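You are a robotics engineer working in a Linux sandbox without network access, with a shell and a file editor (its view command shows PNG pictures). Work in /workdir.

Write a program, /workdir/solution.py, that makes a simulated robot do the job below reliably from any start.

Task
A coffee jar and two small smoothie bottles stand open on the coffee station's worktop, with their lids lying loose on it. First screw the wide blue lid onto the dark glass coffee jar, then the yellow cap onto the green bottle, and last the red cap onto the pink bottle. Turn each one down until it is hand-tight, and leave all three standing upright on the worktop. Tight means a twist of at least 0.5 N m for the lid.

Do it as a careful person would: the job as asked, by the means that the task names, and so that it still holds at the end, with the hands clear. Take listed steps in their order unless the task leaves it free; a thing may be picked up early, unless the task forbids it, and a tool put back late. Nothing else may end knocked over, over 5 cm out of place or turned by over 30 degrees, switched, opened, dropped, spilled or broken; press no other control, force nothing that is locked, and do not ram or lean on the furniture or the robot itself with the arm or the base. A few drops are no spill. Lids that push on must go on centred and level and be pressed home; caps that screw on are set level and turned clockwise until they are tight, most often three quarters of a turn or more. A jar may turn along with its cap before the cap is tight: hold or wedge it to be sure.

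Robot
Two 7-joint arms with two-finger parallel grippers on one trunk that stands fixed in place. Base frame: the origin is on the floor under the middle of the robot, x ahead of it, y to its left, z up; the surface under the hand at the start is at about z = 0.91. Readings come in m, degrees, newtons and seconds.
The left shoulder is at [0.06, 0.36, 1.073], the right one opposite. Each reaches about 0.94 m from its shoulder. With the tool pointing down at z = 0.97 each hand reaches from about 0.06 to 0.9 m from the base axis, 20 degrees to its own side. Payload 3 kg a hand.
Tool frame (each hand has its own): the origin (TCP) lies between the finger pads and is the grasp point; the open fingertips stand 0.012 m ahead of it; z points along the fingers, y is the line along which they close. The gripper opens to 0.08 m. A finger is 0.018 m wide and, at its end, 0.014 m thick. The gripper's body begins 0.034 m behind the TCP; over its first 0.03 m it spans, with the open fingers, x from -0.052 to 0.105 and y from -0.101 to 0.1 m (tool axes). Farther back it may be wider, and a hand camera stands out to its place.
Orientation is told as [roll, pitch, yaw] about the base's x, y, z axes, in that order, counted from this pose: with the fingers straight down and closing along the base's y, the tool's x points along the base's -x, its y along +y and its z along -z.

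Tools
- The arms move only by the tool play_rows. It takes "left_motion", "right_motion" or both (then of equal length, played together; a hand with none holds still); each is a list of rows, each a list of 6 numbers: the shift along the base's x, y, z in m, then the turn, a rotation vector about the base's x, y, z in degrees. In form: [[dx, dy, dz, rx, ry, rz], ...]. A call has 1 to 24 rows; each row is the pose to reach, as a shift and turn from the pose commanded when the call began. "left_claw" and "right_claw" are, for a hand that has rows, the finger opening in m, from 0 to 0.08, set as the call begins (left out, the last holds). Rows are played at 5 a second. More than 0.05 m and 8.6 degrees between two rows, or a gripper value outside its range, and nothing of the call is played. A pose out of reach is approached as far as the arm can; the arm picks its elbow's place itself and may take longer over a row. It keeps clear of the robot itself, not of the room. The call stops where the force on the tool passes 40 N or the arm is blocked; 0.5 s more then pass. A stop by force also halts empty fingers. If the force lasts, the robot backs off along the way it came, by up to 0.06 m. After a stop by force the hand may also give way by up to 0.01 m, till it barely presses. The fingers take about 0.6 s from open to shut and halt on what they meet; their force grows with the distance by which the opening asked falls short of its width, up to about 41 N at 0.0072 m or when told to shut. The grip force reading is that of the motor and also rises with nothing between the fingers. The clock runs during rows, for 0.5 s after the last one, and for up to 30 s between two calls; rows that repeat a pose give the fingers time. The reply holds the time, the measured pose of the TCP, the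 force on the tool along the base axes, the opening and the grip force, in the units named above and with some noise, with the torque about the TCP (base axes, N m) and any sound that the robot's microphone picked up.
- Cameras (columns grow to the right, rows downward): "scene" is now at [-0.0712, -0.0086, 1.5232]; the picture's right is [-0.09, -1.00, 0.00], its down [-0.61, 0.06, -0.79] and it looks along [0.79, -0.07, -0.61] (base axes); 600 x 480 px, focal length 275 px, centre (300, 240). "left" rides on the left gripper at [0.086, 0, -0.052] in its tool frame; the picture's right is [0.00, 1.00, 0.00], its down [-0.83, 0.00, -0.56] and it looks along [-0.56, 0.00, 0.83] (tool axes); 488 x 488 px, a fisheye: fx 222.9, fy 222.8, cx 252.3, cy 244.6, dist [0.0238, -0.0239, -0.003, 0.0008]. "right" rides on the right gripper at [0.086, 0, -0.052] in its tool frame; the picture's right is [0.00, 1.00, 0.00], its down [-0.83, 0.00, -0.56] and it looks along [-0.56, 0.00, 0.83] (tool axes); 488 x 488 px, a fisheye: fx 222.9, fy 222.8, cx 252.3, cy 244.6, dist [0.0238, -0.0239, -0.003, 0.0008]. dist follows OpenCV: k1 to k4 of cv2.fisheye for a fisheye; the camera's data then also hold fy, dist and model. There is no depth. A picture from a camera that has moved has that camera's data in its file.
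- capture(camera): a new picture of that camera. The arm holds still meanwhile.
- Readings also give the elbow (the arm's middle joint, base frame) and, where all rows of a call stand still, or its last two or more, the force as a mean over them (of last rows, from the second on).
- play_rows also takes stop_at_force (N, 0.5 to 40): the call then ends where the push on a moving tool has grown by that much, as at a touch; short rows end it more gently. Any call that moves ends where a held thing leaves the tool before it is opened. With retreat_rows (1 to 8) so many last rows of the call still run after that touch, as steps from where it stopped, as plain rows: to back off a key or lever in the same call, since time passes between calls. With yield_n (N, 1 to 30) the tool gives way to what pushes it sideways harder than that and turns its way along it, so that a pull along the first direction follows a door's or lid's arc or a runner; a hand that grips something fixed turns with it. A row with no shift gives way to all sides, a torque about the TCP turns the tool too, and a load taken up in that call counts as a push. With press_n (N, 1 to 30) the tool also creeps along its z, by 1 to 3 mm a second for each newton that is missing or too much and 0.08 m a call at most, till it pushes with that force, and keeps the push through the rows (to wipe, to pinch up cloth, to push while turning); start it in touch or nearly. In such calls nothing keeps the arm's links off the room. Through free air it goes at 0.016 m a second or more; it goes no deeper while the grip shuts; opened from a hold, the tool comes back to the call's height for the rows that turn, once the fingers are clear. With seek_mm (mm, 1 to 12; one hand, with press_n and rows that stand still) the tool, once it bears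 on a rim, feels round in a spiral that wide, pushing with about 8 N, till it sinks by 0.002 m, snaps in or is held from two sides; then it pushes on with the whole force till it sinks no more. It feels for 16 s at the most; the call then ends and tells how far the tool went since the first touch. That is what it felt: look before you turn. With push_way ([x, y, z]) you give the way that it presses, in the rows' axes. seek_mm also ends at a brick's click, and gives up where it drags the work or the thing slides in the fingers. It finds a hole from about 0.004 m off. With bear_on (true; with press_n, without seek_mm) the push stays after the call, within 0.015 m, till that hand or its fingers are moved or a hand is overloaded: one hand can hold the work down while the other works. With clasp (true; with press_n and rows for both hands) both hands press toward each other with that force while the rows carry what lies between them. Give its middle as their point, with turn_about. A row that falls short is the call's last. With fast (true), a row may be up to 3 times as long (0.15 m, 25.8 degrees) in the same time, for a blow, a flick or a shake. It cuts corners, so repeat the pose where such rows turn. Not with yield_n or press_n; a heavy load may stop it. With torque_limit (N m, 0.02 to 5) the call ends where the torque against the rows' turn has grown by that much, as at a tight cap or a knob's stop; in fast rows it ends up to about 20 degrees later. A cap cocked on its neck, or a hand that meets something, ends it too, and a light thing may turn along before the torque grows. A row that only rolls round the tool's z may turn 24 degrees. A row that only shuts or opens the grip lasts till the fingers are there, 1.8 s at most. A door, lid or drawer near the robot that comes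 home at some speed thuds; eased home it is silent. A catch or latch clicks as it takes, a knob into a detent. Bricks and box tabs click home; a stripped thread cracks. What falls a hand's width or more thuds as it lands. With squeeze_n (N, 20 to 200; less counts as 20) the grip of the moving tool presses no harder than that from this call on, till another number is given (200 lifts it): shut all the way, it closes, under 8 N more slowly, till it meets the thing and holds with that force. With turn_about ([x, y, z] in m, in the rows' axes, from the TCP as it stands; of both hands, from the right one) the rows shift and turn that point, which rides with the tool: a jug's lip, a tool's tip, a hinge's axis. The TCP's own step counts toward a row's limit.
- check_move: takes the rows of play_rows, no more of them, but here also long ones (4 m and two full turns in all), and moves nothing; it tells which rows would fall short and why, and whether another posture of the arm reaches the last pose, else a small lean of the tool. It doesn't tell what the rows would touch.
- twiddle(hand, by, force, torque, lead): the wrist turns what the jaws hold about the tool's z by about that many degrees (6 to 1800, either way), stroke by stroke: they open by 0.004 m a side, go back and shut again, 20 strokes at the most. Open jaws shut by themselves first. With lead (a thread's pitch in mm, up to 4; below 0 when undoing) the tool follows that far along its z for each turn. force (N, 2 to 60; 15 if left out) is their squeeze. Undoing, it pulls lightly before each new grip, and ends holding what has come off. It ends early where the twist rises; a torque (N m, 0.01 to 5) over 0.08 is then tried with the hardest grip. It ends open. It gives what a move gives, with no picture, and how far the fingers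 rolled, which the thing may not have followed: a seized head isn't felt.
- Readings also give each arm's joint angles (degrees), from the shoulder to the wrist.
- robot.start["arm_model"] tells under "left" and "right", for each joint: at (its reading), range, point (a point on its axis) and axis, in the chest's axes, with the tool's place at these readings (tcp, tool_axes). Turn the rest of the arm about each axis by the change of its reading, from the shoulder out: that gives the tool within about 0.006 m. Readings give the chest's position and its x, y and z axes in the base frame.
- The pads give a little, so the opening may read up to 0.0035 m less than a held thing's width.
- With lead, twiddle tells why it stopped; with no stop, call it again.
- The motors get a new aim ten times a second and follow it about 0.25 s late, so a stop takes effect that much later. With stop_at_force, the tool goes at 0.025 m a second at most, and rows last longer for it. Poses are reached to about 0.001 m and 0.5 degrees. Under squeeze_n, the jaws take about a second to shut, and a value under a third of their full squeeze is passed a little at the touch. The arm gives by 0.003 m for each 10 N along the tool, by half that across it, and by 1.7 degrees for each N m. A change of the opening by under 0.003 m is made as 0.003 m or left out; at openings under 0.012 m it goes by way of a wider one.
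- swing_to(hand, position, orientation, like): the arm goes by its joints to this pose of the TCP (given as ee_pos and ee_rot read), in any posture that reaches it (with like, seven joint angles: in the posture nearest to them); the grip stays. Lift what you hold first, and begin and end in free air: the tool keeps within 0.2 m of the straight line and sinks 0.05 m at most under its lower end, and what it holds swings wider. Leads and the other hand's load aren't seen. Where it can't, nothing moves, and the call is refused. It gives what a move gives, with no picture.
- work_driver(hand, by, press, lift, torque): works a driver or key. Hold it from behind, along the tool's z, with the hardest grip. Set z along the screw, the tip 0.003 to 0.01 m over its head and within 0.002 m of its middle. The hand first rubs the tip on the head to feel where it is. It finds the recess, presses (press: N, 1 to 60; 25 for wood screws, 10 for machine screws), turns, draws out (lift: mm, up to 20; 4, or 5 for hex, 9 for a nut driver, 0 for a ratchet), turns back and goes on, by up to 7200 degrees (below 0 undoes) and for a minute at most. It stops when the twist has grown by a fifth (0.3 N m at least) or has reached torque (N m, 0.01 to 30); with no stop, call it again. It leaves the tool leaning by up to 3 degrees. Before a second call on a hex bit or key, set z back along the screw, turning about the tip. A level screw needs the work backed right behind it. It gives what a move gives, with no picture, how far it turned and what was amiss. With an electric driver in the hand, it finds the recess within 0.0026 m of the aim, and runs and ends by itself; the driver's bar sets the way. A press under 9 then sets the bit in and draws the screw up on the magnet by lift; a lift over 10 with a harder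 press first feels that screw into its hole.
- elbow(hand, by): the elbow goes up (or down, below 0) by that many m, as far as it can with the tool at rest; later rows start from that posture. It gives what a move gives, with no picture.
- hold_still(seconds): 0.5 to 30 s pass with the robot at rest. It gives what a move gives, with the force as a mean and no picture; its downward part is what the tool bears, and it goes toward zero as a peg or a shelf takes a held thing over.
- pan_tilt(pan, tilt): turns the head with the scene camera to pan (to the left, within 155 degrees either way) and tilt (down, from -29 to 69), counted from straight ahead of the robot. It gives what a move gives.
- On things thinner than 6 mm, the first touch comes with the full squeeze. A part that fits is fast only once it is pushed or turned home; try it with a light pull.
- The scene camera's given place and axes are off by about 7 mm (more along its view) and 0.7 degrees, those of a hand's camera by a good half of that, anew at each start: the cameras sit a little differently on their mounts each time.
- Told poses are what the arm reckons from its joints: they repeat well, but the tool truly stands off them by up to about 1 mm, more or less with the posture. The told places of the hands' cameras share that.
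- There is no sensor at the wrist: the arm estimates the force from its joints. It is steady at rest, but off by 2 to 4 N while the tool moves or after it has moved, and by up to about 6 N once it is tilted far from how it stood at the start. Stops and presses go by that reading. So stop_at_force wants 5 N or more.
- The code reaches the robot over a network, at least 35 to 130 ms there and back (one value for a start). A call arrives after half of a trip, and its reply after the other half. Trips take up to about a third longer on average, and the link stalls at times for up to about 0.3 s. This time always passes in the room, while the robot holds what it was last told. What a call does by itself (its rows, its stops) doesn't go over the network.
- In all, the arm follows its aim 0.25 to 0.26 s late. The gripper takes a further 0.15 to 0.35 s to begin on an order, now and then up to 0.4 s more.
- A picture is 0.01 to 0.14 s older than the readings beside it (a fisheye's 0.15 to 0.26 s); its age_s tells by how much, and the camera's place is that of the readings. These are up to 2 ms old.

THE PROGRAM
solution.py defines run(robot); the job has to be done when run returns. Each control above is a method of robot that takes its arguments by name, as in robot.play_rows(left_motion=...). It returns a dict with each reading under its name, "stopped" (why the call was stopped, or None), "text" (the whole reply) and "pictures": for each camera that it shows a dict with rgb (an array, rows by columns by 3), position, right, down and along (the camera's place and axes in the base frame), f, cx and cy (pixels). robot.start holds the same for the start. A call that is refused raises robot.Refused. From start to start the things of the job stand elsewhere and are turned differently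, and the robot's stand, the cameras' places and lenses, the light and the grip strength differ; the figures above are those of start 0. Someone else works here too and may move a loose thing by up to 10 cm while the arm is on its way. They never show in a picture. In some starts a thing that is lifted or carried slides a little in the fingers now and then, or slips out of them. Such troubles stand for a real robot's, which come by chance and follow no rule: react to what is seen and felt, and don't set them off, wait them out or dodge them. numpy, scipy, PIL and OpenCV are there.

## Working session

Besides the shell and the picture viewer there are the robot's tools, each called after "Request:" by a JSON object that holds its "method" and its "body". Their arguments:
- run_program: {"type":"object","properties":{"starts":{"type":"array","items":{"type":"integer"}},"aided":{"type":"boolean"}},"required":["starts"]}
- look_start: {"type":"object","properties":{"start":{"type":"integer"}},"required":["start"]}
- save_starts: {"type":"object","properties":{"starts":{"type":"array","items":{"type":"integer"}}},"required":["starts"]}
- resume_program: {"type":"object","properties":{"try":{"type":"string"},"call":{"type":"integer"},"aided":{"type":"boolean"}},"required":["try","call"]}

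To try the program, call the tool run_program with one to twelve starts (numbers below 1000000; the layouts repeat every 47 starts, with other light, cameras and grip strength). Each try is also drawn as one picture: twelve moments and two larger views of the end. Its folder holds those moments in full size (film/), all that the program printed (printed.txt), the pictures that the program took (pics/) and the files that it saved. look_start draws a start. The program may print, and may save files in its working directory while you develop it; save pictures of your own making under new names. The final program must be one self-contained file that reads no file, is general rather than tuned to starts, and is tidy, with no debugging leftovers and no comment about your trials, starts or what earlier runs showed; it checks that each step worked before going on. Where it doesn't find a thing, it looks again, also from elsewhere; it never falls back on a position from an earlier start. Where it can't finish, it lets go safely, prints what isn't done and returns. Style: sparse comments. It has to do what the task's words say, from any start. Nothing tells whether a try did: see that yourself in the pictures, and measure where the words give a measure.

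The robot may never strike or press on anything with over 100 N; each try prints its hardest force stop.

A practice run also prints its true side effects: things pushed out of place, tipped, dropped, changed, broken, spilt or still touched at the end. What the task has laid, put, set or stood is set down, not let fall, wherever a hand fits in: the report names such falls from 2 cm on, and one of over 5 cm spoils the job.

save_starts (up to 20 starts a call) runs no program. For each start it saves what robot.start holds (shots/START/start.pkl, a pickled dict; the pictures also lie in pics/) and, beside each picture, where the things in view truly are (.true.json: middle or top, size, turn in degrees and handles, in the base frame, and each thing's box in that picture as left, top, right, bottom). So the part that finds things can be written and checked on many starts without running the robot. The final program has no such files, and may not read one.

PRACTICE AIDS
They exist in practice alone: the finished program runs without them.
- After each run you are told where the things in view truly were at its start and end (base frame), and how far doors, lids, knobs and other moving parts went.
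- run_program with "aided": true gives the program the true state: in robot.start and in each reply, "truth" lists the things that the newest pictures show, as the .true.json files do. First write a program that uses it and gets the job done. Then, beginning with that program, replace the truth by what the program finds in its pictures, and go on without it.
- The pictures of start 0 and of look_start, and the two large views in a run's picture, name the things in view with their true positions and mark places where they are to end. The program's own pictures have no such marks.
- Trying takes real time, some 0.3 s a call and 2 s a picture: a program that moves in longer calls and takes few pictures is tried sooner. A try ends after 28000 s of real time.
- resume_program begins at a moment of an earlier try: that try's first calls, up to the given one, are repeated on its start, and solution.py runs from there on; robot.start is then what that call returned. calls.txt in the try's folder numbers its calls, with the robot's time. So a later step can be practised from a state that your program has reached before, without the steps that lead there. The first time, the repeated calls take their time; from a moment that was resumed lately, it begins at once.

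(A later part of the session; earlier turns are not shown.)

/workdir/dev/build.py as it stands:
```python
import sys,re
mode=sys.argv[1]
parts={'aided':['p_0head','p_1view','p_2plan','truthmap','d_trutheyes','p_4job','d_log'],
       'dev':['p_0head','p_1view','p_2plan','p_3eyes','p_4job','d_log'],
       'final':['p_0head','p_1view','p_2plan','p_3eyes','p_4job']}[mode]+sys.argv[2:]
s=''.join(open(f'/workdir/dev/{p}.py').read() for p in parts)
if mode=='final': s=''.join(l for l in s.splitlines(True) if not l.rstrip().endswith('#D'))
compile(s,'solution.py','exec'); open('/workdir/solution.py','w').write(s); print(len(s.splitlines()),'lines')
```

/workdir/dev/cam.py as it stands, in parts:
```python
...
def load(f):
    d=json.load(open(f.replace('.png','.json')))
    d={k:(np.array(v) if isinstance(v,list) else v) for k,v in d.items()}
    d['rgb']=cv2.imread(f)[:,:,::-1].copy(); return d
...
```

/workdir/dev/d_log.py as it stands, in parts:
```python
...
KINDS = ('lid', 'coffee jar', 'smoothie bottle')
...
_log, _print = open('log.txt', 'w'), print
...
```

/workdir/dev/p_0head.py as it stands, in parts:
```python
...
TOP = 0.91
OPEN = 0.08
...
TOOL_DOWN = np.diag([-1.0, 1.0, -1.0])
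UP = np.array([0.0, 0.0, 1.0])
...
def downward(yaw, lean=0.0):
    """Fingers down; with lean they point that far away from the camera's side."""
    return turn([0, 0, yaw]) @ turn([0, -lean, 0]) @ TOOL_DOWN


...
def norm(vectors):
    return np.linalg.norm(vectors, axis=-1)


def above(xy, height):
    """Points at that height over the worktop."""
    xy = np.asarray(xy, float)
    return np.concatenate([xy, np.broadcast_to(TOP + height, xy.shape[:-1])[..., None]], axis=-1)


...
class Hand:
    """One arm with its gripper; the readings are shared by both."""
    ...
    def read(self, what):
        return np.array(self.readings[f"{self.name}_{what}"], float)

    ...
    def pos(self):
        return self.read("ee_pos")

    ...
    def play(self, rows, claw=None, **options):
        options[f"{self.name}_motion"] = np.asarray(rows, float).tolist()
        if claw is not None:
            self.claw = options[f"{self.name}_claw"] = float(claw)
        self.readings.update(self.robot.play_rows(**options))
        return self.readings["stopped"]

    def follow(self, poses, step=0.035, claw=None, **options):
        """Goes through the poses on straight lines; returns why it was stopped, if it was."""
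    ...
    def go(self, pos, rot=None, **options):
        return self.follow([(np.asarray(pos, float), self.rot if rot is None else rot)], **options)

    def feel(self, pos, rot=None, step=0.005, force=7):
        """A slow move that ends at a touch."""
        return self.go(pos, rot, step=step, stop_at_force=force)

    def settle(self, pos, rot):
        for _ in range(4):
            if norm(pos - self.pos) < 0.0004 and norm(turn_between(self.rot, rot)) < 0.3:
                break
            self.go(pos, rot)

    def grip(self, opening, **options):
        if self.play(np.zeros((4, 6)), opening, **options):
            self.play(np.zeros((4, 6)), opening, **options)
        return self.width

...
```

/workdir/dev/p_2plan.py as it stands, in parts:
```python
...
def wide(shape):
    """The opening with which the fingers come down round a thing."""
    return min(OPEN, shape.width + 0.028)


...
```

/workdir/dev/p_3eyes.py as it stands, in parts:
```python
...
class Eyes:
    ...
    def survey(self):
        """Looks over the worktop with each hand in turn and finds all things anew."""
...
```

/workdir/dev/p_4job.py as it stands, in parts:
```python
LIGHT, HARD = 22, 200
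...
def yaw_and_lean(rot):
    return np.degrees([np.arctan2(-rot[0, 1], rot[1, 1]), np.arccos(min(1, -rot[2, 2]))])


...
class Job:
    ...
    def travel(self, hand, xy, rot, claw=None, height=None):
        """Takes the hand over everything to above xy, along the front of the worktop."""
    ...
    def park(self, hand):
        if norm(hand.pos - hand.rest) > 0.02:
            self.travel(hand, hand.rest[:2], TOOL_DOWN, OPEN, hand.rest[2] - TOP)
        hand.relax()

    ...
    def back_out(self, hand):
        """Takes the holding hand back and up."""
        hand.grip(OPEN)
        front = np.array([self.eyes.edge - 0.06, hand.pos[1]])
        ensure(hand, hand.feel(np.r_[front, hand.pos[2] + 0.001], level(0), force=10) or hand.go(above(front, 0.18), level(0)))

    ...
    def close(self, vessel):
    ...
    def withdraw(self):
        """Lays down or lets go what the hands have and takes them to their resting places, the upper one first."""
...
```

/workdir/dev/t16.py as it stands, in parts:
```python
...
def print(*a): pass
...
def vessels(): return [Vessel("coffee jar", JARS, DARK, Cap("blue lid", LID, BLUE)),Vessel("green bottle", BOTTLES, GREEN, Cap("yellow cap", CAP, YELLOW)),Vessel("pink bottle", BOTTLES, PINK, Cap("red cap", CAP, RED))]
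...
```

View /workdir/runs/044_start2/film.png

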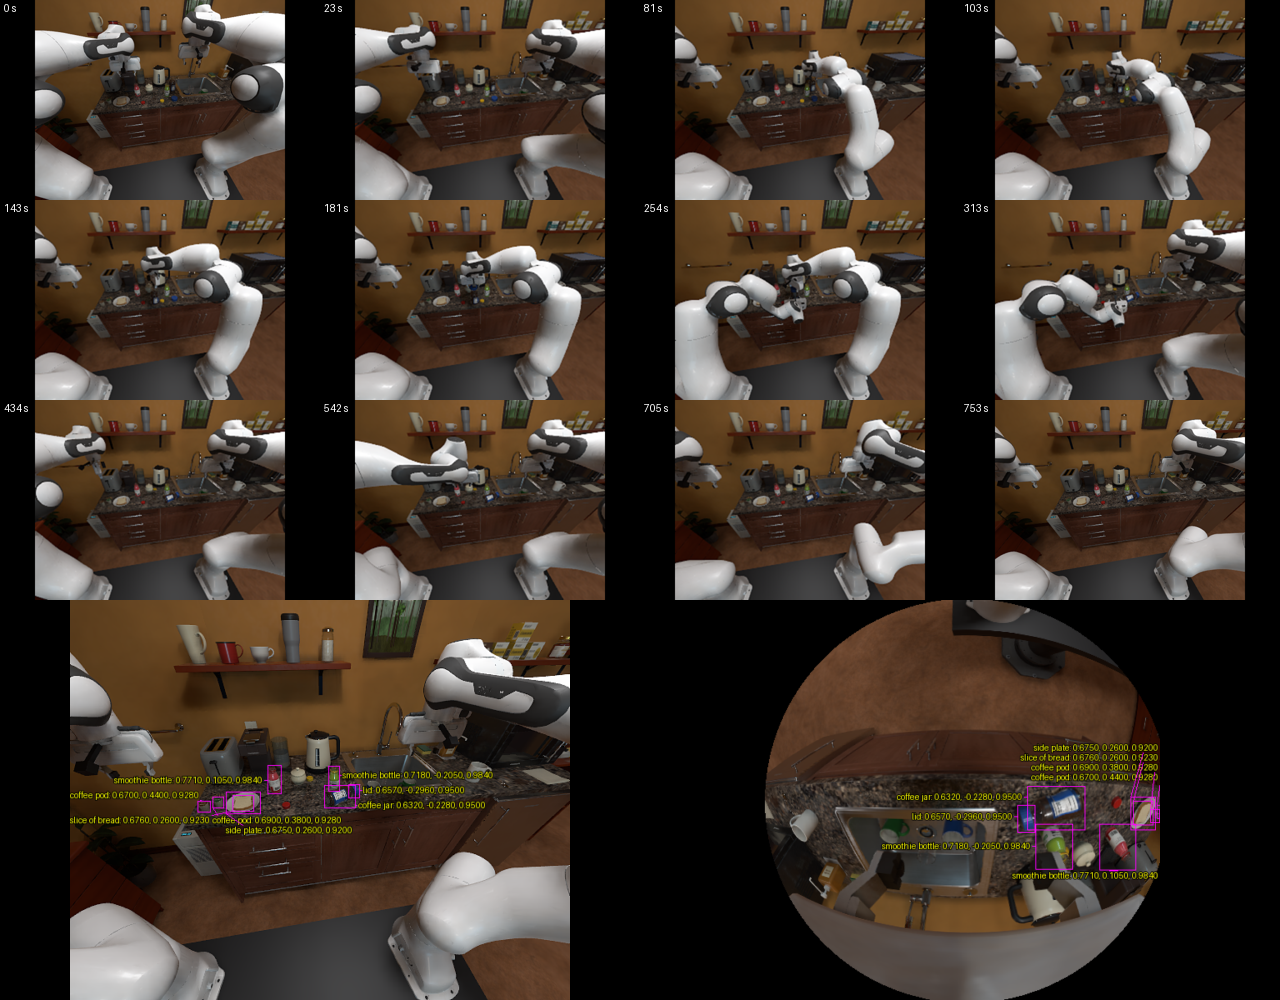

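```bash
cd /workdir; cat > dev/x12.py <<'E'

def _run(robot):
    rd = dict(robot.start); u, h = Hand(robot, rd, 'right'), Hand(robot, rd, 'left')
    u.claw = 0
    def B(tag):
        T = [t for t in robot.capture(camera=u.name)['truth'] if t['name'] in KINDS and norm(t['centre'][:2] - u.pos[:2]) < .05]
        _print(tag, u.pos * 1000, [(t['name'][0], ((t['centre'] - u.pos) * 1000).round(1).tolist(), t['yaw'], t['tilt']) for t in T], u.read('force'), u.width, yaw_and_lean(u.rot).round())
    B('start')
    if u.width > 0.05:
        u.grip(OPEN); B('open')
    for k in range(4):
        u.go(u.pos + [0, 0, 0.008]); B('up')
E
python dev/build.py dev x12
```

```text
1370 lines
```

Request:
{"method": "resume_program", "body": {"try": "044_start2", "call": 224, "aided": true}}

```text
start 2: the program ran to its end; ended at 312 s after 11 calls; force stops 0; side effects: none; picture: runs/045_start2/film.png
truly, at the start (base frame, m): coffee jar middle [0.815, -0.285, 0.991], turned 12.0 degrees; smoothie bottle middle [0.718, -0.205, 0.984], turned 11.0 degrees; smoothie bottle middle [0.771, 0.105, 0.984], turned -179.0 degrees; lid middle [0.63, 0.05, 0.917], turned 90.0 degrees; pod coffee brewer lid middle [0.916, 0.195, 1.156], turned to -0.0 degrees (shut 0.0, open 100.0); slice of bread middle [0.676, 0.26, 0.923]; side plate middle [0.675, 0.26, 0.92], turned 90.0 degrees; sugar bowl lid middle [0.835, -0.025, 0.986], turned 90.0 degrees; lid middle [0.64, -0.27, 0.923], turned 90.0 degrees; coffee pod middle [0.69, 0.38, 0.928], turned -90.0 degrees; lid middle [0.63, -0.14, 0.917], turned 90.0 degrees; sugar bowl middle [0.835, -0.025, 0.942], turned 90.0 degrees; pod coffee brewer brew button middle [1.016, 0.155, 1.147], slid to -0.0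 (shut 0.0, open 0.003); coffee pod middle [0.67, 0.44, 0.928], turned -90.0 degrees; pod coffee brewer power button middle [1.016, 0.235, 1.147], slid to -0.0 (shut 0.0, open 0.003)
truly, at the end (base frame, m): coffee jar middle [0.628, -0.072, 1.021], turned 15.0 degrees; smoothie bottle middle [0.718, -0.205, 0.984], turned 11.0 degrees; smoothie bottle middle [0.771, 0.105, 0.984], turned -179.0 degrees; lid middle [0.627, -0.072, 1.093], turned 150.0 degrees; lid middle [0.63, -0.14, 0.917], turned 90.0 degrees; lid middle [0.63, 0.05, 0.917], turned 90.0 degrees; sugar bowl lid middle [0.835, -0.025, 0.986], turned 90.0 degrees; sugar bowl middle [0.835, -0.025, 0.942], turned 90.0 degrees; kettle switch middle [0.889, -0.217, 0.948], turned to 0.0 degrees (shut 0.0, open 14.0); slice of bread middle [0.676, 0.26, 0.923]; side plate middle [0.675, 0.26, 0.92], turned 90.0 degrees; kettle lid middle [0.987, -0.165, 1.125], turned to -0.0 degrees (shut 0.0, open 82.0); top coffee station drawer middle [0.813, 0.179, 0.787], slid to 0.0 (shut 0.0, open 0.475); pod coffee brewer lid middle [0.916, 0.195, 1.156], turned to -0.0 degrees (shut 0.0, open 100.0); kettle middle [0.986, -0.193, 1.024], turned -90.0 degrees; kettle base middle [0.986, -0.162, 0.921], turned -90.0 degrees
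truly, parts that move: pod coffee brewer lid turns from 0 (shut) to 100 (open) degrees: -0 at the start, -0 to -0 on the way, -0 at the end; pod coffee brewer brew button slides from 0 (shut) to 3 (open) mm: -0 at the start, -0 to -0 on the way, -0 at the end; pod coffee brewer power button slides from 0 (shut) to 3 (open) mm: -0 at the start, -0 to -0 on the way, -0 at the end; toaster browning dial turns from 0 (shut) to 250 (open) degrees: 100 at the start, 100 to 100 on the way, 100 at the end; toaster lever slides from 0 (shut) to 76 (open) mm: -0 at the start, -0 to -0 on the way, -0 at the end; kettle lid turns from 0 (shut) to 82 (open) degrees: -0 at the start, -0 to -0 on the way, -0 at the end; kettle switch turns from 0 (shut) to 14 (open) degrees: 0 at the start, 0 to 0 on the way, 0 at the end; tap spout turns from 0 (shut) to 60 (open) degrees: 0 at the start, 0 to 0 on the way, 0 at the end
start [625.5 -64.2 1068.2] [('c', [0.5, -0.8, -76.2], 15.0, 0), ('l', [0.5, -0.8, -4.2], 150.0, 0)] [-1.4 -2.1 0.6] 0.0648 [-0 0]
open [625.3 -63.9 1067.9] [('c', [1.7, -4.1, -74.9], 15.0, 2), ('l', [0.7, -7.1, -2.9], 150.0, 2)] [-1.1 -0.6 0.3] 0.0794 [-0 0]
up [626.1 -64.3 1074.3] [('c', [1.9, -7.7, -77.3], 15.0, 1), ('l', [0.9, -7.7, -5.3], 150.0, 1)] [-0.2 -0.9 -5.2] 0.0796 [-0 0]
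up [625.6 -64.2 1081.7] [('c', [2.4, -7.8, -76.7], 15.0, 1), ('l', [1.4, -7.8, -4.7], 150.0, 1)] [-1.1 -2 -5.8] 0.0796 [-0 0]
up [625.6 -64 1090.5] [('c', [2.4, -8.0, -76.5], 15.0, 1), ('l', [1.4, -8.0, -4.5], 150.0, 1)] [0.8 -2.1 -5.3] 0.0796 [-0 0]
up [625.7 -64 1097.6] [('c', [2.3, -8.0, -76.6], 15.0, 1), ('l', [1.3, -8.0, -4.6], 150.0, 1)] [-0.5 -0.8 -5.4] 0.0796 [-0 0]
```

Request:
{"method": "resume_program", "body": {"try": "044_start42", "call": 417, "aided": true}}

```text
start 42: the program ran to its end; ended at 563 s after 9 calls; force stops 0; side effects: smoothie bottle/cap is still touched; picture: runs/046_start42/film.png
truly, at the start (base frame, m): coffee jar middle [0.746, -0.159, 0.991], turned -154.0 degrees; smoothie bottle middle [0.6, -0.041, 0.984], turned -22.0 degrees; smoothie bottle middle [0.782, 0.125, 0.984], turned -126.0 degrees; lid middle [0.64, -0.27, 0.923], turned 90.0 degrees; lid middle [0.63, -0.14, 0.917], turned 90.0 degrees; pod coffee brewer lid middle [0.916, 0.195, 1.156], turned to -0.0 degrees (shut 0.0, open 100.0); slice of bread middle [0.676, 0.261, 0.923]; side plate middle [0.675, 0.26, 0.92], turned 90.0 degrees; coffee pod middle [0.69, 0.38, 0.928], turned -90.0 degrees; kettle switch middle [0.89, -0.217, 0.948], turned to 0.0 degrees (shut 0.0, open 14.0); lid middle [0.63, 0.05, 0.917], turned 90.0 degrees; kettle lid middle [0.987, -0.165, 1.125], turned to -0.0 degrees (shut 0.0, open 82.0); coffee pod middle [0.67, 0.44, 0.928], turned -90.0 degrees; sugar bowl lid middle [0.835, -0.025, 0.986], turned 90.0 degrees
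truly, at the end (base frame, m): coffee jar middle [0.746, -0.16, 0.991], turned -163.0 degrees; smoothie bottle middle [0.631, 0.113, 0.984], turned -22.0 degrees; smoothie bottle middle [0.782, 0.125, 0.984], turned -126.0 degrees; lid middle [0.632, 0.116, 1.084], turned 82.0 degrees; lid middle [0.63, 0.05, 0.917], turned 90.0 degrees; slice of bread middle [0.676, 0.261, 0.923]; side plate middle [0.675, 0.26, 0.92], turned 90.0 degrees; sugar bowl lid middle [0.835, -0.025, 0.986], turned 90.0 degrees; sugar bowl middle [0.835, -0.025, 0.942], turned 90.0 degrees; lid middle [0.746, -0.16, 1.063], turned -153.0 degrees; pod coffee brewer lid middle [0.916, 0.195, 1.156], turned to -0.0 degrees (shut 0.0, open 100.0); coffee pod middle [0.69, 0.38, 0.928], turned -90.0 degrees; top coffee station drawer middle [0.812, 0.18, 0.787], slid to 0.0 (shut 0.0, open 0.475); coffee pod middle [0.67, 0.44, 0.928], turned -90.0 degrees; toaster browning dial middle [0.857, 0.37, 0.948], turned to 100.0 degrees (shut 0.0, open 250.0); pod coffee brewer brew button middle [1.016, 0.155, 1.147], slid to -0.0 (shut 0.0, open 0.003)
truly, parts that move: pod coffee brewer lid turns from 0 (shut) to 100 (open) degrees: -0 at the start, -0 to -0 on the way, -0 at the end; kettle switch turns from 0 (shut) to 14 (open) degrees: 0 at the start, 0 to 0 on the way, 0 at the end; kettle lid turns from 0 (shut) to 82 (open) degrees: -0 at the start, -0 to -0 on the way, -0 at the end; toaster browning dial turns from 0 (shut) to 250 (open) degrees: 100 at the start, 100 to 100 on the way, 100 at the end; toaster lever slides from 0 (shut) to 76 (open) mm: -0 at the start, -0 to -0 on the way, -0 at the end; pod coffee brewer power button slides from 0 (shut) to 3 (open) mm: -0 at the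 start, -0 to -0 on the way, -0 at the end; pod coffee brewer brew button slides from 0 (shut) to 3 (open) mm: -0 at the start, -0 to -0 on the way, -0 at the end; top coffee station drawer slides from 0 (shut) to 475 (open) mm: 0 at the start, 0 to 0 on the way, 0 at the end
start [631.7 115.6 1062.9] [('s', [0.3, 0.4, -78.9], -22.0, 0), ('l', [0.3, 0.4, -5.9], 90.0, 0)] [0 2.5 7.1] 0.0401 [-0 0]
up [631.1 114.6 1066.3] [('s', [-0.1, -1.6, -82.3], -22.0, 0), ('l', [0.9, -0.6, -5.3], 90.0, 1)] [0.4 -0.5 1.4] 0.0403 [-0 0]
up [631.5 115 1074.9] [('s', [-0.5, -2.0, -90.9], -22.0, 0), ('l', [0.5, 0.0, -5.9], 90.0, 0)] [-0.2 0.3 2.9] 0.0401 [-0 0]
up [631.8 114.8 1082.5] [('s', [-0.8, -1.8, -98.5], -22.0, 0), ('l', [0.2, 0.2, -6.5], 90.0, 0)] [0.5 1.3 1.1] 0.0401 [-0 0]
up [631.5 115 1090.9] [('s', [-0.5, -2.0, -106.9], -22.0, 0), ('l', [0.5, 0.0, -5.9], 82.0, 0)] [-0.9 -0.2 2.1] 0.0397 [-0 0]
```

```bash
cd /workdir; cat > dev/x12.py <<'E'

def _run(robot):
    rd = dict(robot.start); u, h = Hand(robot, rd, 'right'), Hand(robot, rd, 'left')
    u.claw = 0
    def B(tag):
        T = [t for t in robot.capture(camera=u.name)['truth'] if t['name'] in KINDS and norm(t['centre'][:2] - u.pos[:2]) < .05]
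        _print(tag, u.pos * 1000, [(t['name'][0], ((t['centre'] - u.pos) * 1000).round(1).tolist(), t['yaw'], t['tilt']) for t in T[-1:]], u.read('force'), u.width, yaw_and_lean(u.rot).round())
    if u.width < 0.05:
        u.follow([(above(u.pos[:2], 0.21), u.rot), (above(u.pos[:2] - [0, 0.05], 0.21), u.rot)]); 
        _print([(t['name'], t['centre'], t['tilt']) for t in robot.capture(camera=u.name)['truth'] if t['name'] in KINDS])
        return
    p, R = u.pos, u.rot
    u.grip(OPEN); B('open')
    _print(u.feel(p - 0.007 * UP, R, step=0.002, force=7)); B('felt')
    u.go(p, R); u.grip(0, squeeze_n=LIGHT); B('regrip'); u.grip(OPEN); B('open')
    u.go(p - 0.008 * UP, R, step=0.002); B('down 8')
    u.go(p, R); u.grip(0, squeeze_n=HARD); B('regrip'); u.grip(OPEN); B('open')
E
python dev/build.py dev x12
```

```text
1375 lines
```

Request:
{"method": "resume_program", "body": {"try": "044_start2", "call": 224, "aided": true}}

```text
start 2: the program ran to its end; ended at 322 s after 16 calls; force stops 0; side effects: none; picture: runs/047_start2/film.png
truly, at the start (base frame, m): coffee jar middle [0.815, -0.285, 0.991], turned 12.0 degrees; smoothie bottle middle [0.718, -0.205, 0.984], turned 11.0 degrees; smoothie bottle middle [0.771, 0.105, 0.984], turned -179.0 degrees; lid middle [0.63, 0.05, 0.917], turned 90.0 degrees; pod coffee brewer lid middle [0.916, 0.195, 1.156], turned to -0.0 degrees (shut 0.0, open 100.0); slice of bread middle [0.676, 0.26, 0.923]; side plate middle [0.675, 0.26, 0.92], turned 90.0 degrees; sugar bowl lid middle [0.835, -0.025, 0.986], turned 90.0 degrees; lid middle [0.64, -0.27, 0.923], turned 90.0 degrees; coffee pod middle [0.69, 0.38, 0.928], turned -90.0 degrees; lid middle [0.63, -0.14, 0.917], turned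 90.0 degrees; sugar bowl middle [0.835, -0.025, 0.942], turned 90.0 degrees; pod coffee brewer brew button middle [1.016, 0.155, 1.147], slid to -0.0 (shut 0.0, open 0.003); coffee pod middle [0.67, 0.44, 0.928], turned -90.0 degrees; pod coffee brewer power button middle [1.016, 0.235, 1.147], slid to -0.0 (shut 0.0, open 0.003)
truly, at the end (base frame, m): coffee jar middle [0.627, -0.065, 0.991], turned 15.0 degrees; smoothie bottle middle [0.718, -0.205, 0.984], turned 11.0 degrees; smoothie bottle middle [0.771, 0.105, 0.984], turned -179.0 degrees; lid middle [0.627, -0.065, 1.063], turned 151.0 degrees; lid middle [0.63, -0.14, 0.917], turned 90.0 degrees; lid middle [0.63, 0.05, 0.917], turned 90.0 degrees; sugar bowl middle [0.835, -0.025, 0.942], turned 90.0 degrees; kettle switch middle [0.889, -0.217, 0.948], turned to 0.0 degrees (shut 0.0, open 14.0); slice of bread middle [0.676, 0.26, 0.923]; side plate middle [0.675, 0.26, 0.92], turned 90.0 degrees; top coffee station drawer middle [0.813, 0.179, 0.787], slid to 0.0 (shut 0.0, open 0.475); kettle middle [0.986, -0.193, 1.024], turned -90.0 degrees; pod coffee brewer lid middle [0.916, 0.195, 1.156], turned to -0.0 degrees (shut 0.0, open 100.0); kettle base middle [0.986, -0.162, 0.921], turned -90.0 degrees; brewer water tank middle [1.039, 0.068, 1.007], turned 90.0 degrees
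truly, parts that move: pod coffee brewer lid turns from 0 (shut) to 100 (open) degrees: -0 at the start, -0 to -0 on the way, -0 at the end; pod coffee brewer brew button slides from 0 (shut) to 3 (open) mm: -0 at the start, -0 to -0 on the way, -0 at the end; pod coffee brewer power button slides from 0 (shut) to 3 (open) mm: -0 at the start, -0 to -0 on the way, -0 at the end; kettle switch turns from 0 (shut) to 14 (open) degrees: 0 at the start, 0 to 0 on the way, 0 at the end; top coffee station drawer slides from 0 (shut) to 475 (open) mm: 0 at the start, 0 to 0 on the way, 0 at the end
open [625.3 -63.8 1067.9] [('l', [0.7, -7.2, -2.9], 150.0, 2)] [-2 -0.3 0.7] 0.0794 [-0 0]
stopped in row 4 (right hand): the force on the tool changed by as much as was asked; the commanded pose now lies on the row's line, as far along as the tool got
felt [625.4 -64.1 1067.9] [('l', [0.6, -6.9, -2.9], 150.0, 2)] [-1.2 -1.4 0.3] 0.0796 [-0 0]
regrip [626 -64.2 1068.4] [('l', [1.0, -0.8, -5.4], 151.0, 0)] [-1.4 -1.1 1.4] 0.0648 [-0 0]
open [625.7 -64 1068.1] [('l', [1.3, -7.0, -3.1], 151.0, 3)] [-1.4 -0.8 -0.2] 0.0796 [-0 1]
down 8 [626.2 -63.7 1067.6] [('l', [0.8, -7.3, -2.6], 151.0, 2)] [-0.6 -2 13.8] 0.0796 [-0 1]
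regrip [625.6 -64.3 1067.5] [('l', [1.4, -0.7, -4.5], 151.0, 0)] [0.8 0.3 11.5] 0.0646 [-1 0]
open [625.6 -64.3 1067.5] [('l', [1.4, -0.7, -4.5], 151.0, 0)] [0.2 -0.5 -0.1] 0.0796 [-1 0]
```

Request:
{"method": "resume_program", "body": {"try": "044_start42", "call": 417, "aided": true}}

```text
start 42: the program ran to its end; ended at 561 s after 2 calls; force stops 0; side effects: smoothie bottle tipped; smoothie bottle was pushed out of place; smoothie bottle/cap is still touched; picture: runs/048_start42/film.png
truly, at the start (base frame, m): coffee jar middle [0.746, -0.159, 0.991], turned -154.0 degrees; smoothie bottle middle [0.6, -0.041, 0.984], turned -22.0 degrees; smoothie bottle middle [0.782, 0.125, 0.984], turned -126.0 degrees; lid middle [0.64, -0.27, 0.923], turned 90.0 degrees; lid middle [0.63, -0.14, 0.917], turned 90.0 degrees; pod coffee brewer lid middle [0.916, 0.195, 1.156], turned to -0.0 degrees (shut 0.0, open 100.0); slice of bread middle [0.676, 0.261, 0.923]; side plate middle [0.675, 0.26, 0.92], turned 90.0 degrees; coffee pod middle [0.69, 0.38, 0.928], turned -90.0 degrees; kettle switch middle [0.89, -0.217, 0.948], turned to 0.0 degrees (shut 0.0, open 14.0); lid middle [0.63, 0.05, 0.917], turned 90.0 degrees; kettle lid middle [0.987, -0.165, 1.125], turned to -0.0 degrees (shut 0.0, open 82.0); coffee pod middle [0.67, 0.44, 0.928], turned -90.0 degrees; sugar bowl lid middle [0.835, -0.025, 0.986], turned 90.0 degrees
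truly, at the end (base frame, m): coffee jar middle [0.746, -0.16, 0.991], turned -163.0 degrees; smoothie bottle middle [0.643, 0.15, 0.966], turned -13.0 degrees; smoothie bottle middle [0.782, 0.125, 0.984], turned -126.0 degrees; lid middle [0.631, 0.065, 1.11], turned 90.0 degrees; lid middle [0.634, 0.054, 0.917], turned 90.0 degrees; lid middle [0.746, -0.16, 1.063], turned -153.0 degrees; sugar bowl lid middle [0.835, -0.025, 0.986], turned 90.0 degrees; slice of bread middle [0.676, 0.261, 0.923]; side plate middle [0.675, 0.26, 0.92], turned 90.0 degrees; sugar bowl middle [0.835, -0.025, 0.942], turned 90.0 degrees; pod coffee brewer lid middle [0.916, 0.195, 1.156], turned to -0.0 degrees (shut 0.0, open 100.0); coffee pod middle [0.69, 0.38, 0.928], turned -90.0 degrees; coffee pod middle [0.67, 0.44, 0.928], turned -90.0 degrees; top coffee station drawer middle [0.812, 0.18, 0.787], slid to 0.0 (shut 0.0, open 0.475); pod coffee brewer middle [0.978, 0.138, 1.027], turned -90.0 degrees; toaster browning dial middle [0.857, 0.37, 0.948], turned to 100.0 degrees (shut 0.0, open 250.0)
truly, parts that move: pod coffee brewer lid turns from 0 (shut) to 100 (open) degrees: -0 at the start, -0 to -0 on the way, -0 at the end; kettle switch turns from 0 (shut) to 14 (open) degrees: 0 at the start, 0 to 0 on the way, 0 at the end; kettle lid turns from 0 (shut) to 82 (open) degrees: -0 at the start, -0 to -0 on the way, -0 at the end; top coffee station drawer slides from 0 (shut) to 475 (open) mm: 0 at the start, 0 to 0 on the way, 0 at the end; toaster browning dial turns from 0 (shut) to 250 (open) degrees: 100 at the start, 100 to 100 on the way, 100 at the end; toaster cancel button slides from 0 (shut) to 2 (open) mm: -0 at the start, -0 to -0 on the way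, -0 at the end
[('coffee jar', [0.746, -0.16, 0.991], 0), ('smoothie bottle', [0.642, 0.14, 0.974], 55), ('smoothie bottle', [0.782, 0.125, 0.984], 0), ('lid', [0.631, 0.065, 1.11], 0), ('lid', [0.634, 0.054, 0.917], 0), ('lid', [0.746, -0.16, 1.063], 0)]
```

```bash
cd /workdir; cat > dev/top.py <<'E'
import re,sys,glob,numpy as np
def vec(s): return np.array([float(x) for x in s.split()])
for run in sys.argv[1:]:
  for d in sorted(glob.glob(f'runs/{run}_start*')):
    L=open(d+'/log.txt').read().splitlines(); n=0; jar=None; ph=[]
    for i,l in enumerate(L):
        if 'stroke drop' in l: pu=vec(re.search(r' p\[(.*?)\]',l)[1])
        if 'x opened' in l:
            m=re.search(r' l\[(.*?)\] y(\S+) t',l); ph_=vec(re.search(r' p\[(.*?)\]',l)[1]); jar=' cof ' in l
            lid=ph_+vec(m[1])-pu; yaw=int(m[2])
        if l.startswith('AFTER'):
            a=vec(re.search(r'\[(.*?)\]',l)[1]); t=int(l.split()[-1]); n+=1; ph.append(yaw%30)
            if np.hypot(*a)>2.1 or t>=1: print('  ',d[5:],'jar' if jar else 'bot','yaw',yaw,'ph',yaw%30,'lid',lid.round(1),'after',a,t)
    print(d[5:],'jar' if jar else 'bot',n, sorted(ph) if jar else '')
E
python dev/top.py 040 037
```

```text
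   040_start31 jar yaw 168 ph 18 lid [ 8.3  2.1 -5.3] after [1. 2.] 0
   040_start31 jar yaw 151 ph 1 lid [ 0.6  0.3 -3.9] after [-1.  2.] 2
040_start31 jar 16 [1, 4, 4, 5, 6, 6, 6, 7, 7, 8, 8, 18, 18, 23, 24, 29]
   040_start32 bot yaw 108 ph 18 lid [-1.4 -1.5 -4.8] after [ 5. -1.] 0
   040_start32 bot yaw -143 ph 7 lid [-4.  -0.3 -3.1] after [4. 0.] 0
040_start32 bot 40 
   040_start33 bot yaw 153 ph 3 lid [ 4.6 -0.7 -2. ] after [-3.  1.] 0
   040_start33 bot yaw 156 ph 6 lid [ 1.7 -0.6 -4.2] after [-2.  1.] 0
   040_start33 bot yaw -120 ph 0 lid [-0.2 -0.7 -3.2] after [ 1. -2.] 0
   040_start33 bot yaw 71 ph 11 lid [-3.4 -0.6 -4.5] after [ 2. -1.] 0
040_start33 bot 40 
   040_start34 bot yaw -143 ph 7 lid [ 0.4  0.1 -2.5] after [-1. -2.] 0
   040_start34 bot yaw 138 ph 18 lid [-0.4 -0.2 -2.9] after [-1. -2.] 0
   040_start34 bot yaw -160 ph 20 lid [-0.6 -0.1 -2.8] after [-1. -3.] 0
040_start34 bot 40 
   040_start35 jar yaw -2 ph 28 lid [ 1.5  1.  -4.5] after [ 0. -3.] 0
   040_start35 jar yaw -155 ph 25 lid [ 0.2 -0.1 -4.6] after [0. 3.] 2
   040_start35 jar yaw -157 ph 23 lid [ 2.8  1.8 -4.7] after [ 0. -2.] 3
040_start35 jar 15 [7, 11, 11, 11, 11, 16, 16, 19, 21, 23, 24, 25, 25, 28, 29]
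   040_start36 bot yaw 58 ph 28 lid [-0.7 -0.5 -2.2] after [ 4. -1.] 0
   040_start36 bot yaw 27 ph 27 lid [ 1.1 -0.2 -3.1] after [-1.  2.] 0
   040_start36 bot yaw 0 ph 0 lid [-0.2 -0.6 -3. ] after [1. 2.] 0
040_start36 bot 11 
   040_start37 bot yaw -109 ph 11 lid [ 3.9 -0.1 -3.6] after [ 0. -5.] 0
   040_start37 bot yaw -140 ph 10 lid [-2.2  0.2 -5.2] after [ 2. -2.] 0
   040_start37 bot yaw 11 ph 11 lid [-6.5 -2.2 -4.8] after [2. 1.] 0
   040_start37 bot yaw -108 ph 12 lid [-1.5 -2.  -3. ] after [ 0. -3.] 0
   040_start37 bot yaw -172 ph 8 lid [-1.7 -0.3 -2.5] after [ 2. -1.] 0
040_start37 bot 40 
   040_start38 bot yaw 53 ph 23 lid [-0.5  1.7 -3.5] after [-1.  2.] 0
   040_start38 bot yaw -126 ph 24 lid [-1.8 -0.2 -4.9] after [-1.  2.] 0
   040_start38 bot yaw -94 ph 26 lid [ 1.9 -0.1 -3.2] after [-1. -3.] 0
   040_start38 bot yaw -125 ph 25 lid [-3.9  0.2 -4.6] after [2. 1.] 0
040_start38 bot 40 
   040_start40 bot yaw -88 ph 2 lid [ 0.8 -0.5 -3.2] after [-1. -2.] 0
040_start40 bot 25 
   037_start15 bot yaw 66 ph 6 lid [-3.4 -5.  -2.5] after [-5.  4.] 1
   037_start15 bot yaw -28 ph 2 lid [-4.2 -0.6 -4.2] after [0. 5.] 0
037_start15 bot 19 
037_start16 bot 4 
   037_start18 bot yaw 175 ph 25 lid [-7.5 -6.5 -3.1] after [ 11. -15.] 0
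037_start18 bot 6 
   037_start19 bot yaw 139 ph 19 lid [-0.5  2.3 -1.7] after [ 1. -4.] 0
   037_start19 bot yaw 62 ph 2 lid [-7.  -5.7 -3.2] after [ -3. -13.] 0
   037_start19 bot yaw 15 ph 15 lid [-3.2 -0.3 -3.2] after [1. 1.] 1
   037_start19 bot yaw -37 ph 23 lid [ 0.2  2.  -3.4] after [-1.  2.] 0
037_start19 bot 37 
   037_start21 bot yaw 49 ph 19 lid [-7.6 -6.2 -3.6] after [ -6. -13.] 0
   037_start21 bot yaw 48 ph 18 lid [-6.6 -5.2 -2.9] after [ 1. -9.] 1
037_start21 bot 32 
037_start22 bot 1 
037_start23 bot 0 
037_start24 bot 14 
   037_start26 bot yaw 98 ph 8 lid [-4.5 -6.6 -2.9] after [ 2. -9.] 0
   037_start26 bot yaw -108 ph 12 lid [ 1.4  0.8 -4.3] after [0. 5.] 0
   037_start26 bot yaw 105 ph 15 lid [-4.6  3.5 -4.4] after [-4.  9.] 0
   037_start26 bot yaw 39 ph 9 lid [-7.8 -6.  -3.1] after [  2. -18.] 0
   037_start26 bot yaw 146 ph 26 lid [-2.6 -0.7 -3.2] after [0. 5.] 0
037_start26 bot 37 
   037_start27 bot yaw 85 ph 25 lid [-1.6  1.1 -4.2] after [ 1. -2.] 0
037_start27 bot 9 
```

```bash
cd /workdir; cat > dev/x13.py <<'E'

def _run(robot):
    key = int(robot.start['left_ee_pos'][0] * 1e4)
    job = Job(robot); jar = key % 4 != 0; v = job.vessels[0 if jar else 2]; rng = np.random.default_rng(key)
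    class Done(Exception): pass
    hands = []
    def first(turner, holder, vessel):
        hands[:] = turner, holder
        job.park(turner); job.back_out(holder); job.withdraw()
        raise Done
    job.let_go = first
    for _ in range(4):
        try:
            job.withdraw(); job.eyes.survey(); job.close(v)
        except Setback as e: print('Looking again:', e)
        except Done: break
    u, h = hands
    def B():
        T = [t for t in robot.capture(camera=u.name)['truth'] if t['name'] == 'lid' and t['centre'][2] > 1 and norm(t['centre'][:2] - u.pos[:2]) < .04][0]
        return np.array(T['centre']), T['yaw'], T['tilt']
    spot = v.xy; W = wide(v.cap.shape); half = v.cap.height / 2
    job.travel(u, spot, TOOL_DOWN, W)
    c, yaw, tilt = B(); top = c[2] + half - TOP
    def stuck(p, R):
        c, _, t = B(); off = abs((c - u.pos) @ R[:, 1])
        return off > (0.0045 if jar else 0.007) or t >= 2
    while u.readings['t'] < 1150:
        c, yaw, tilt = B()
        if tilt > 1: print('TILTED'); break
        depth = rng.choice([3, 5, 7, 8.5, 10, 12] if jar else [2, 3.5, 5, 7]); sq = int(rng.choice([LIGHT, HARD]))
        R = downward(rng.uniform(-15, 15)); p = above(c[:2] + rng.normal(0, 0.0007, 2), top - depth / 1000)
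        u.go(p, R); u.go(p, R)
        w = u.grip(0, squeeze_n=sq); d = top + TOP - u.pos[2]; n = u.read('grasp_force')
        if norm(c[:2] - spot) > 0.008:
            u.follow([(p + 0.002 * UP, R), (np.r_[spot, p[2] + 0.002], R), (np.r_[spot, p[2]], R)], step=0.004); p = u.pos
        u.grip(W); s = stuck(p, R)
        felt = bool(u.feel(u.pos - 0.006 * UP, R, step=0.002)) if s or rng.random() < 0.15 else None
        print('TOP %s depth %.1f real %.1f sq %d N %.0f ph %d w %.1f stuck %d felt %s' % ('jar' if jar else 'bot', depth, d * 1000, sq, n, (yaw - yaw_and_lean(R)[0]) % 30, w * 1000, s, felt))
        for k in range(8):
            if not s: break
            cure = rng.choice(['hard', 'downhard', 'downlight', 'twist', 'uphard'])
            u.go(p, R)
            if cure.startswith('down'): u.go(p - 0.008 * UP, R, step=0.002)
            if cure == 'twist':
                u.go(p - 0.008 * UP, R, step=0.002); u.play([[0, 0, 0, 0, 0, a] for a in (4, 8, 0, -8, -4, 0)])
            else:
                u.grip(0, squeeze_n=LIGHT if cure == 'downlight' else HARD)
                if cure == 'uphard': u.play([[0, 0, 0, 0, 0, a] for a in (7, 14, 7, 0)])
                u.grip(W)
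            s = stuck(p, R); print('CURE', k, cure, 'freed' if not s else 'no')
            if cure.startswith('down') or cure == 'twist': u.settle(p, R)
        if s: print('STILL STUCK'); break
E
python dev/build.py dev x13; python - <<'E'
import pickle
for s in range(0,24):
    st=pickle.load(open(f'/workdir/shots/{s}/start.pkl','rb')); print(s,int(st['left_ee_pos'][0]*1e4)%4,end='; ')
E
```

```text
1410 lines
0 3; 1 2; 2 2; 3 2; 4 3; 5 0; 6 2; 7 3; 8 0; 9 3; 10 0; 11 1; 12 2; 13 0; 14 3; 15 0; 16 1; 17 1; 18 3; 19 1; 20 1; 21 0; 22 1; 23 2; 
```

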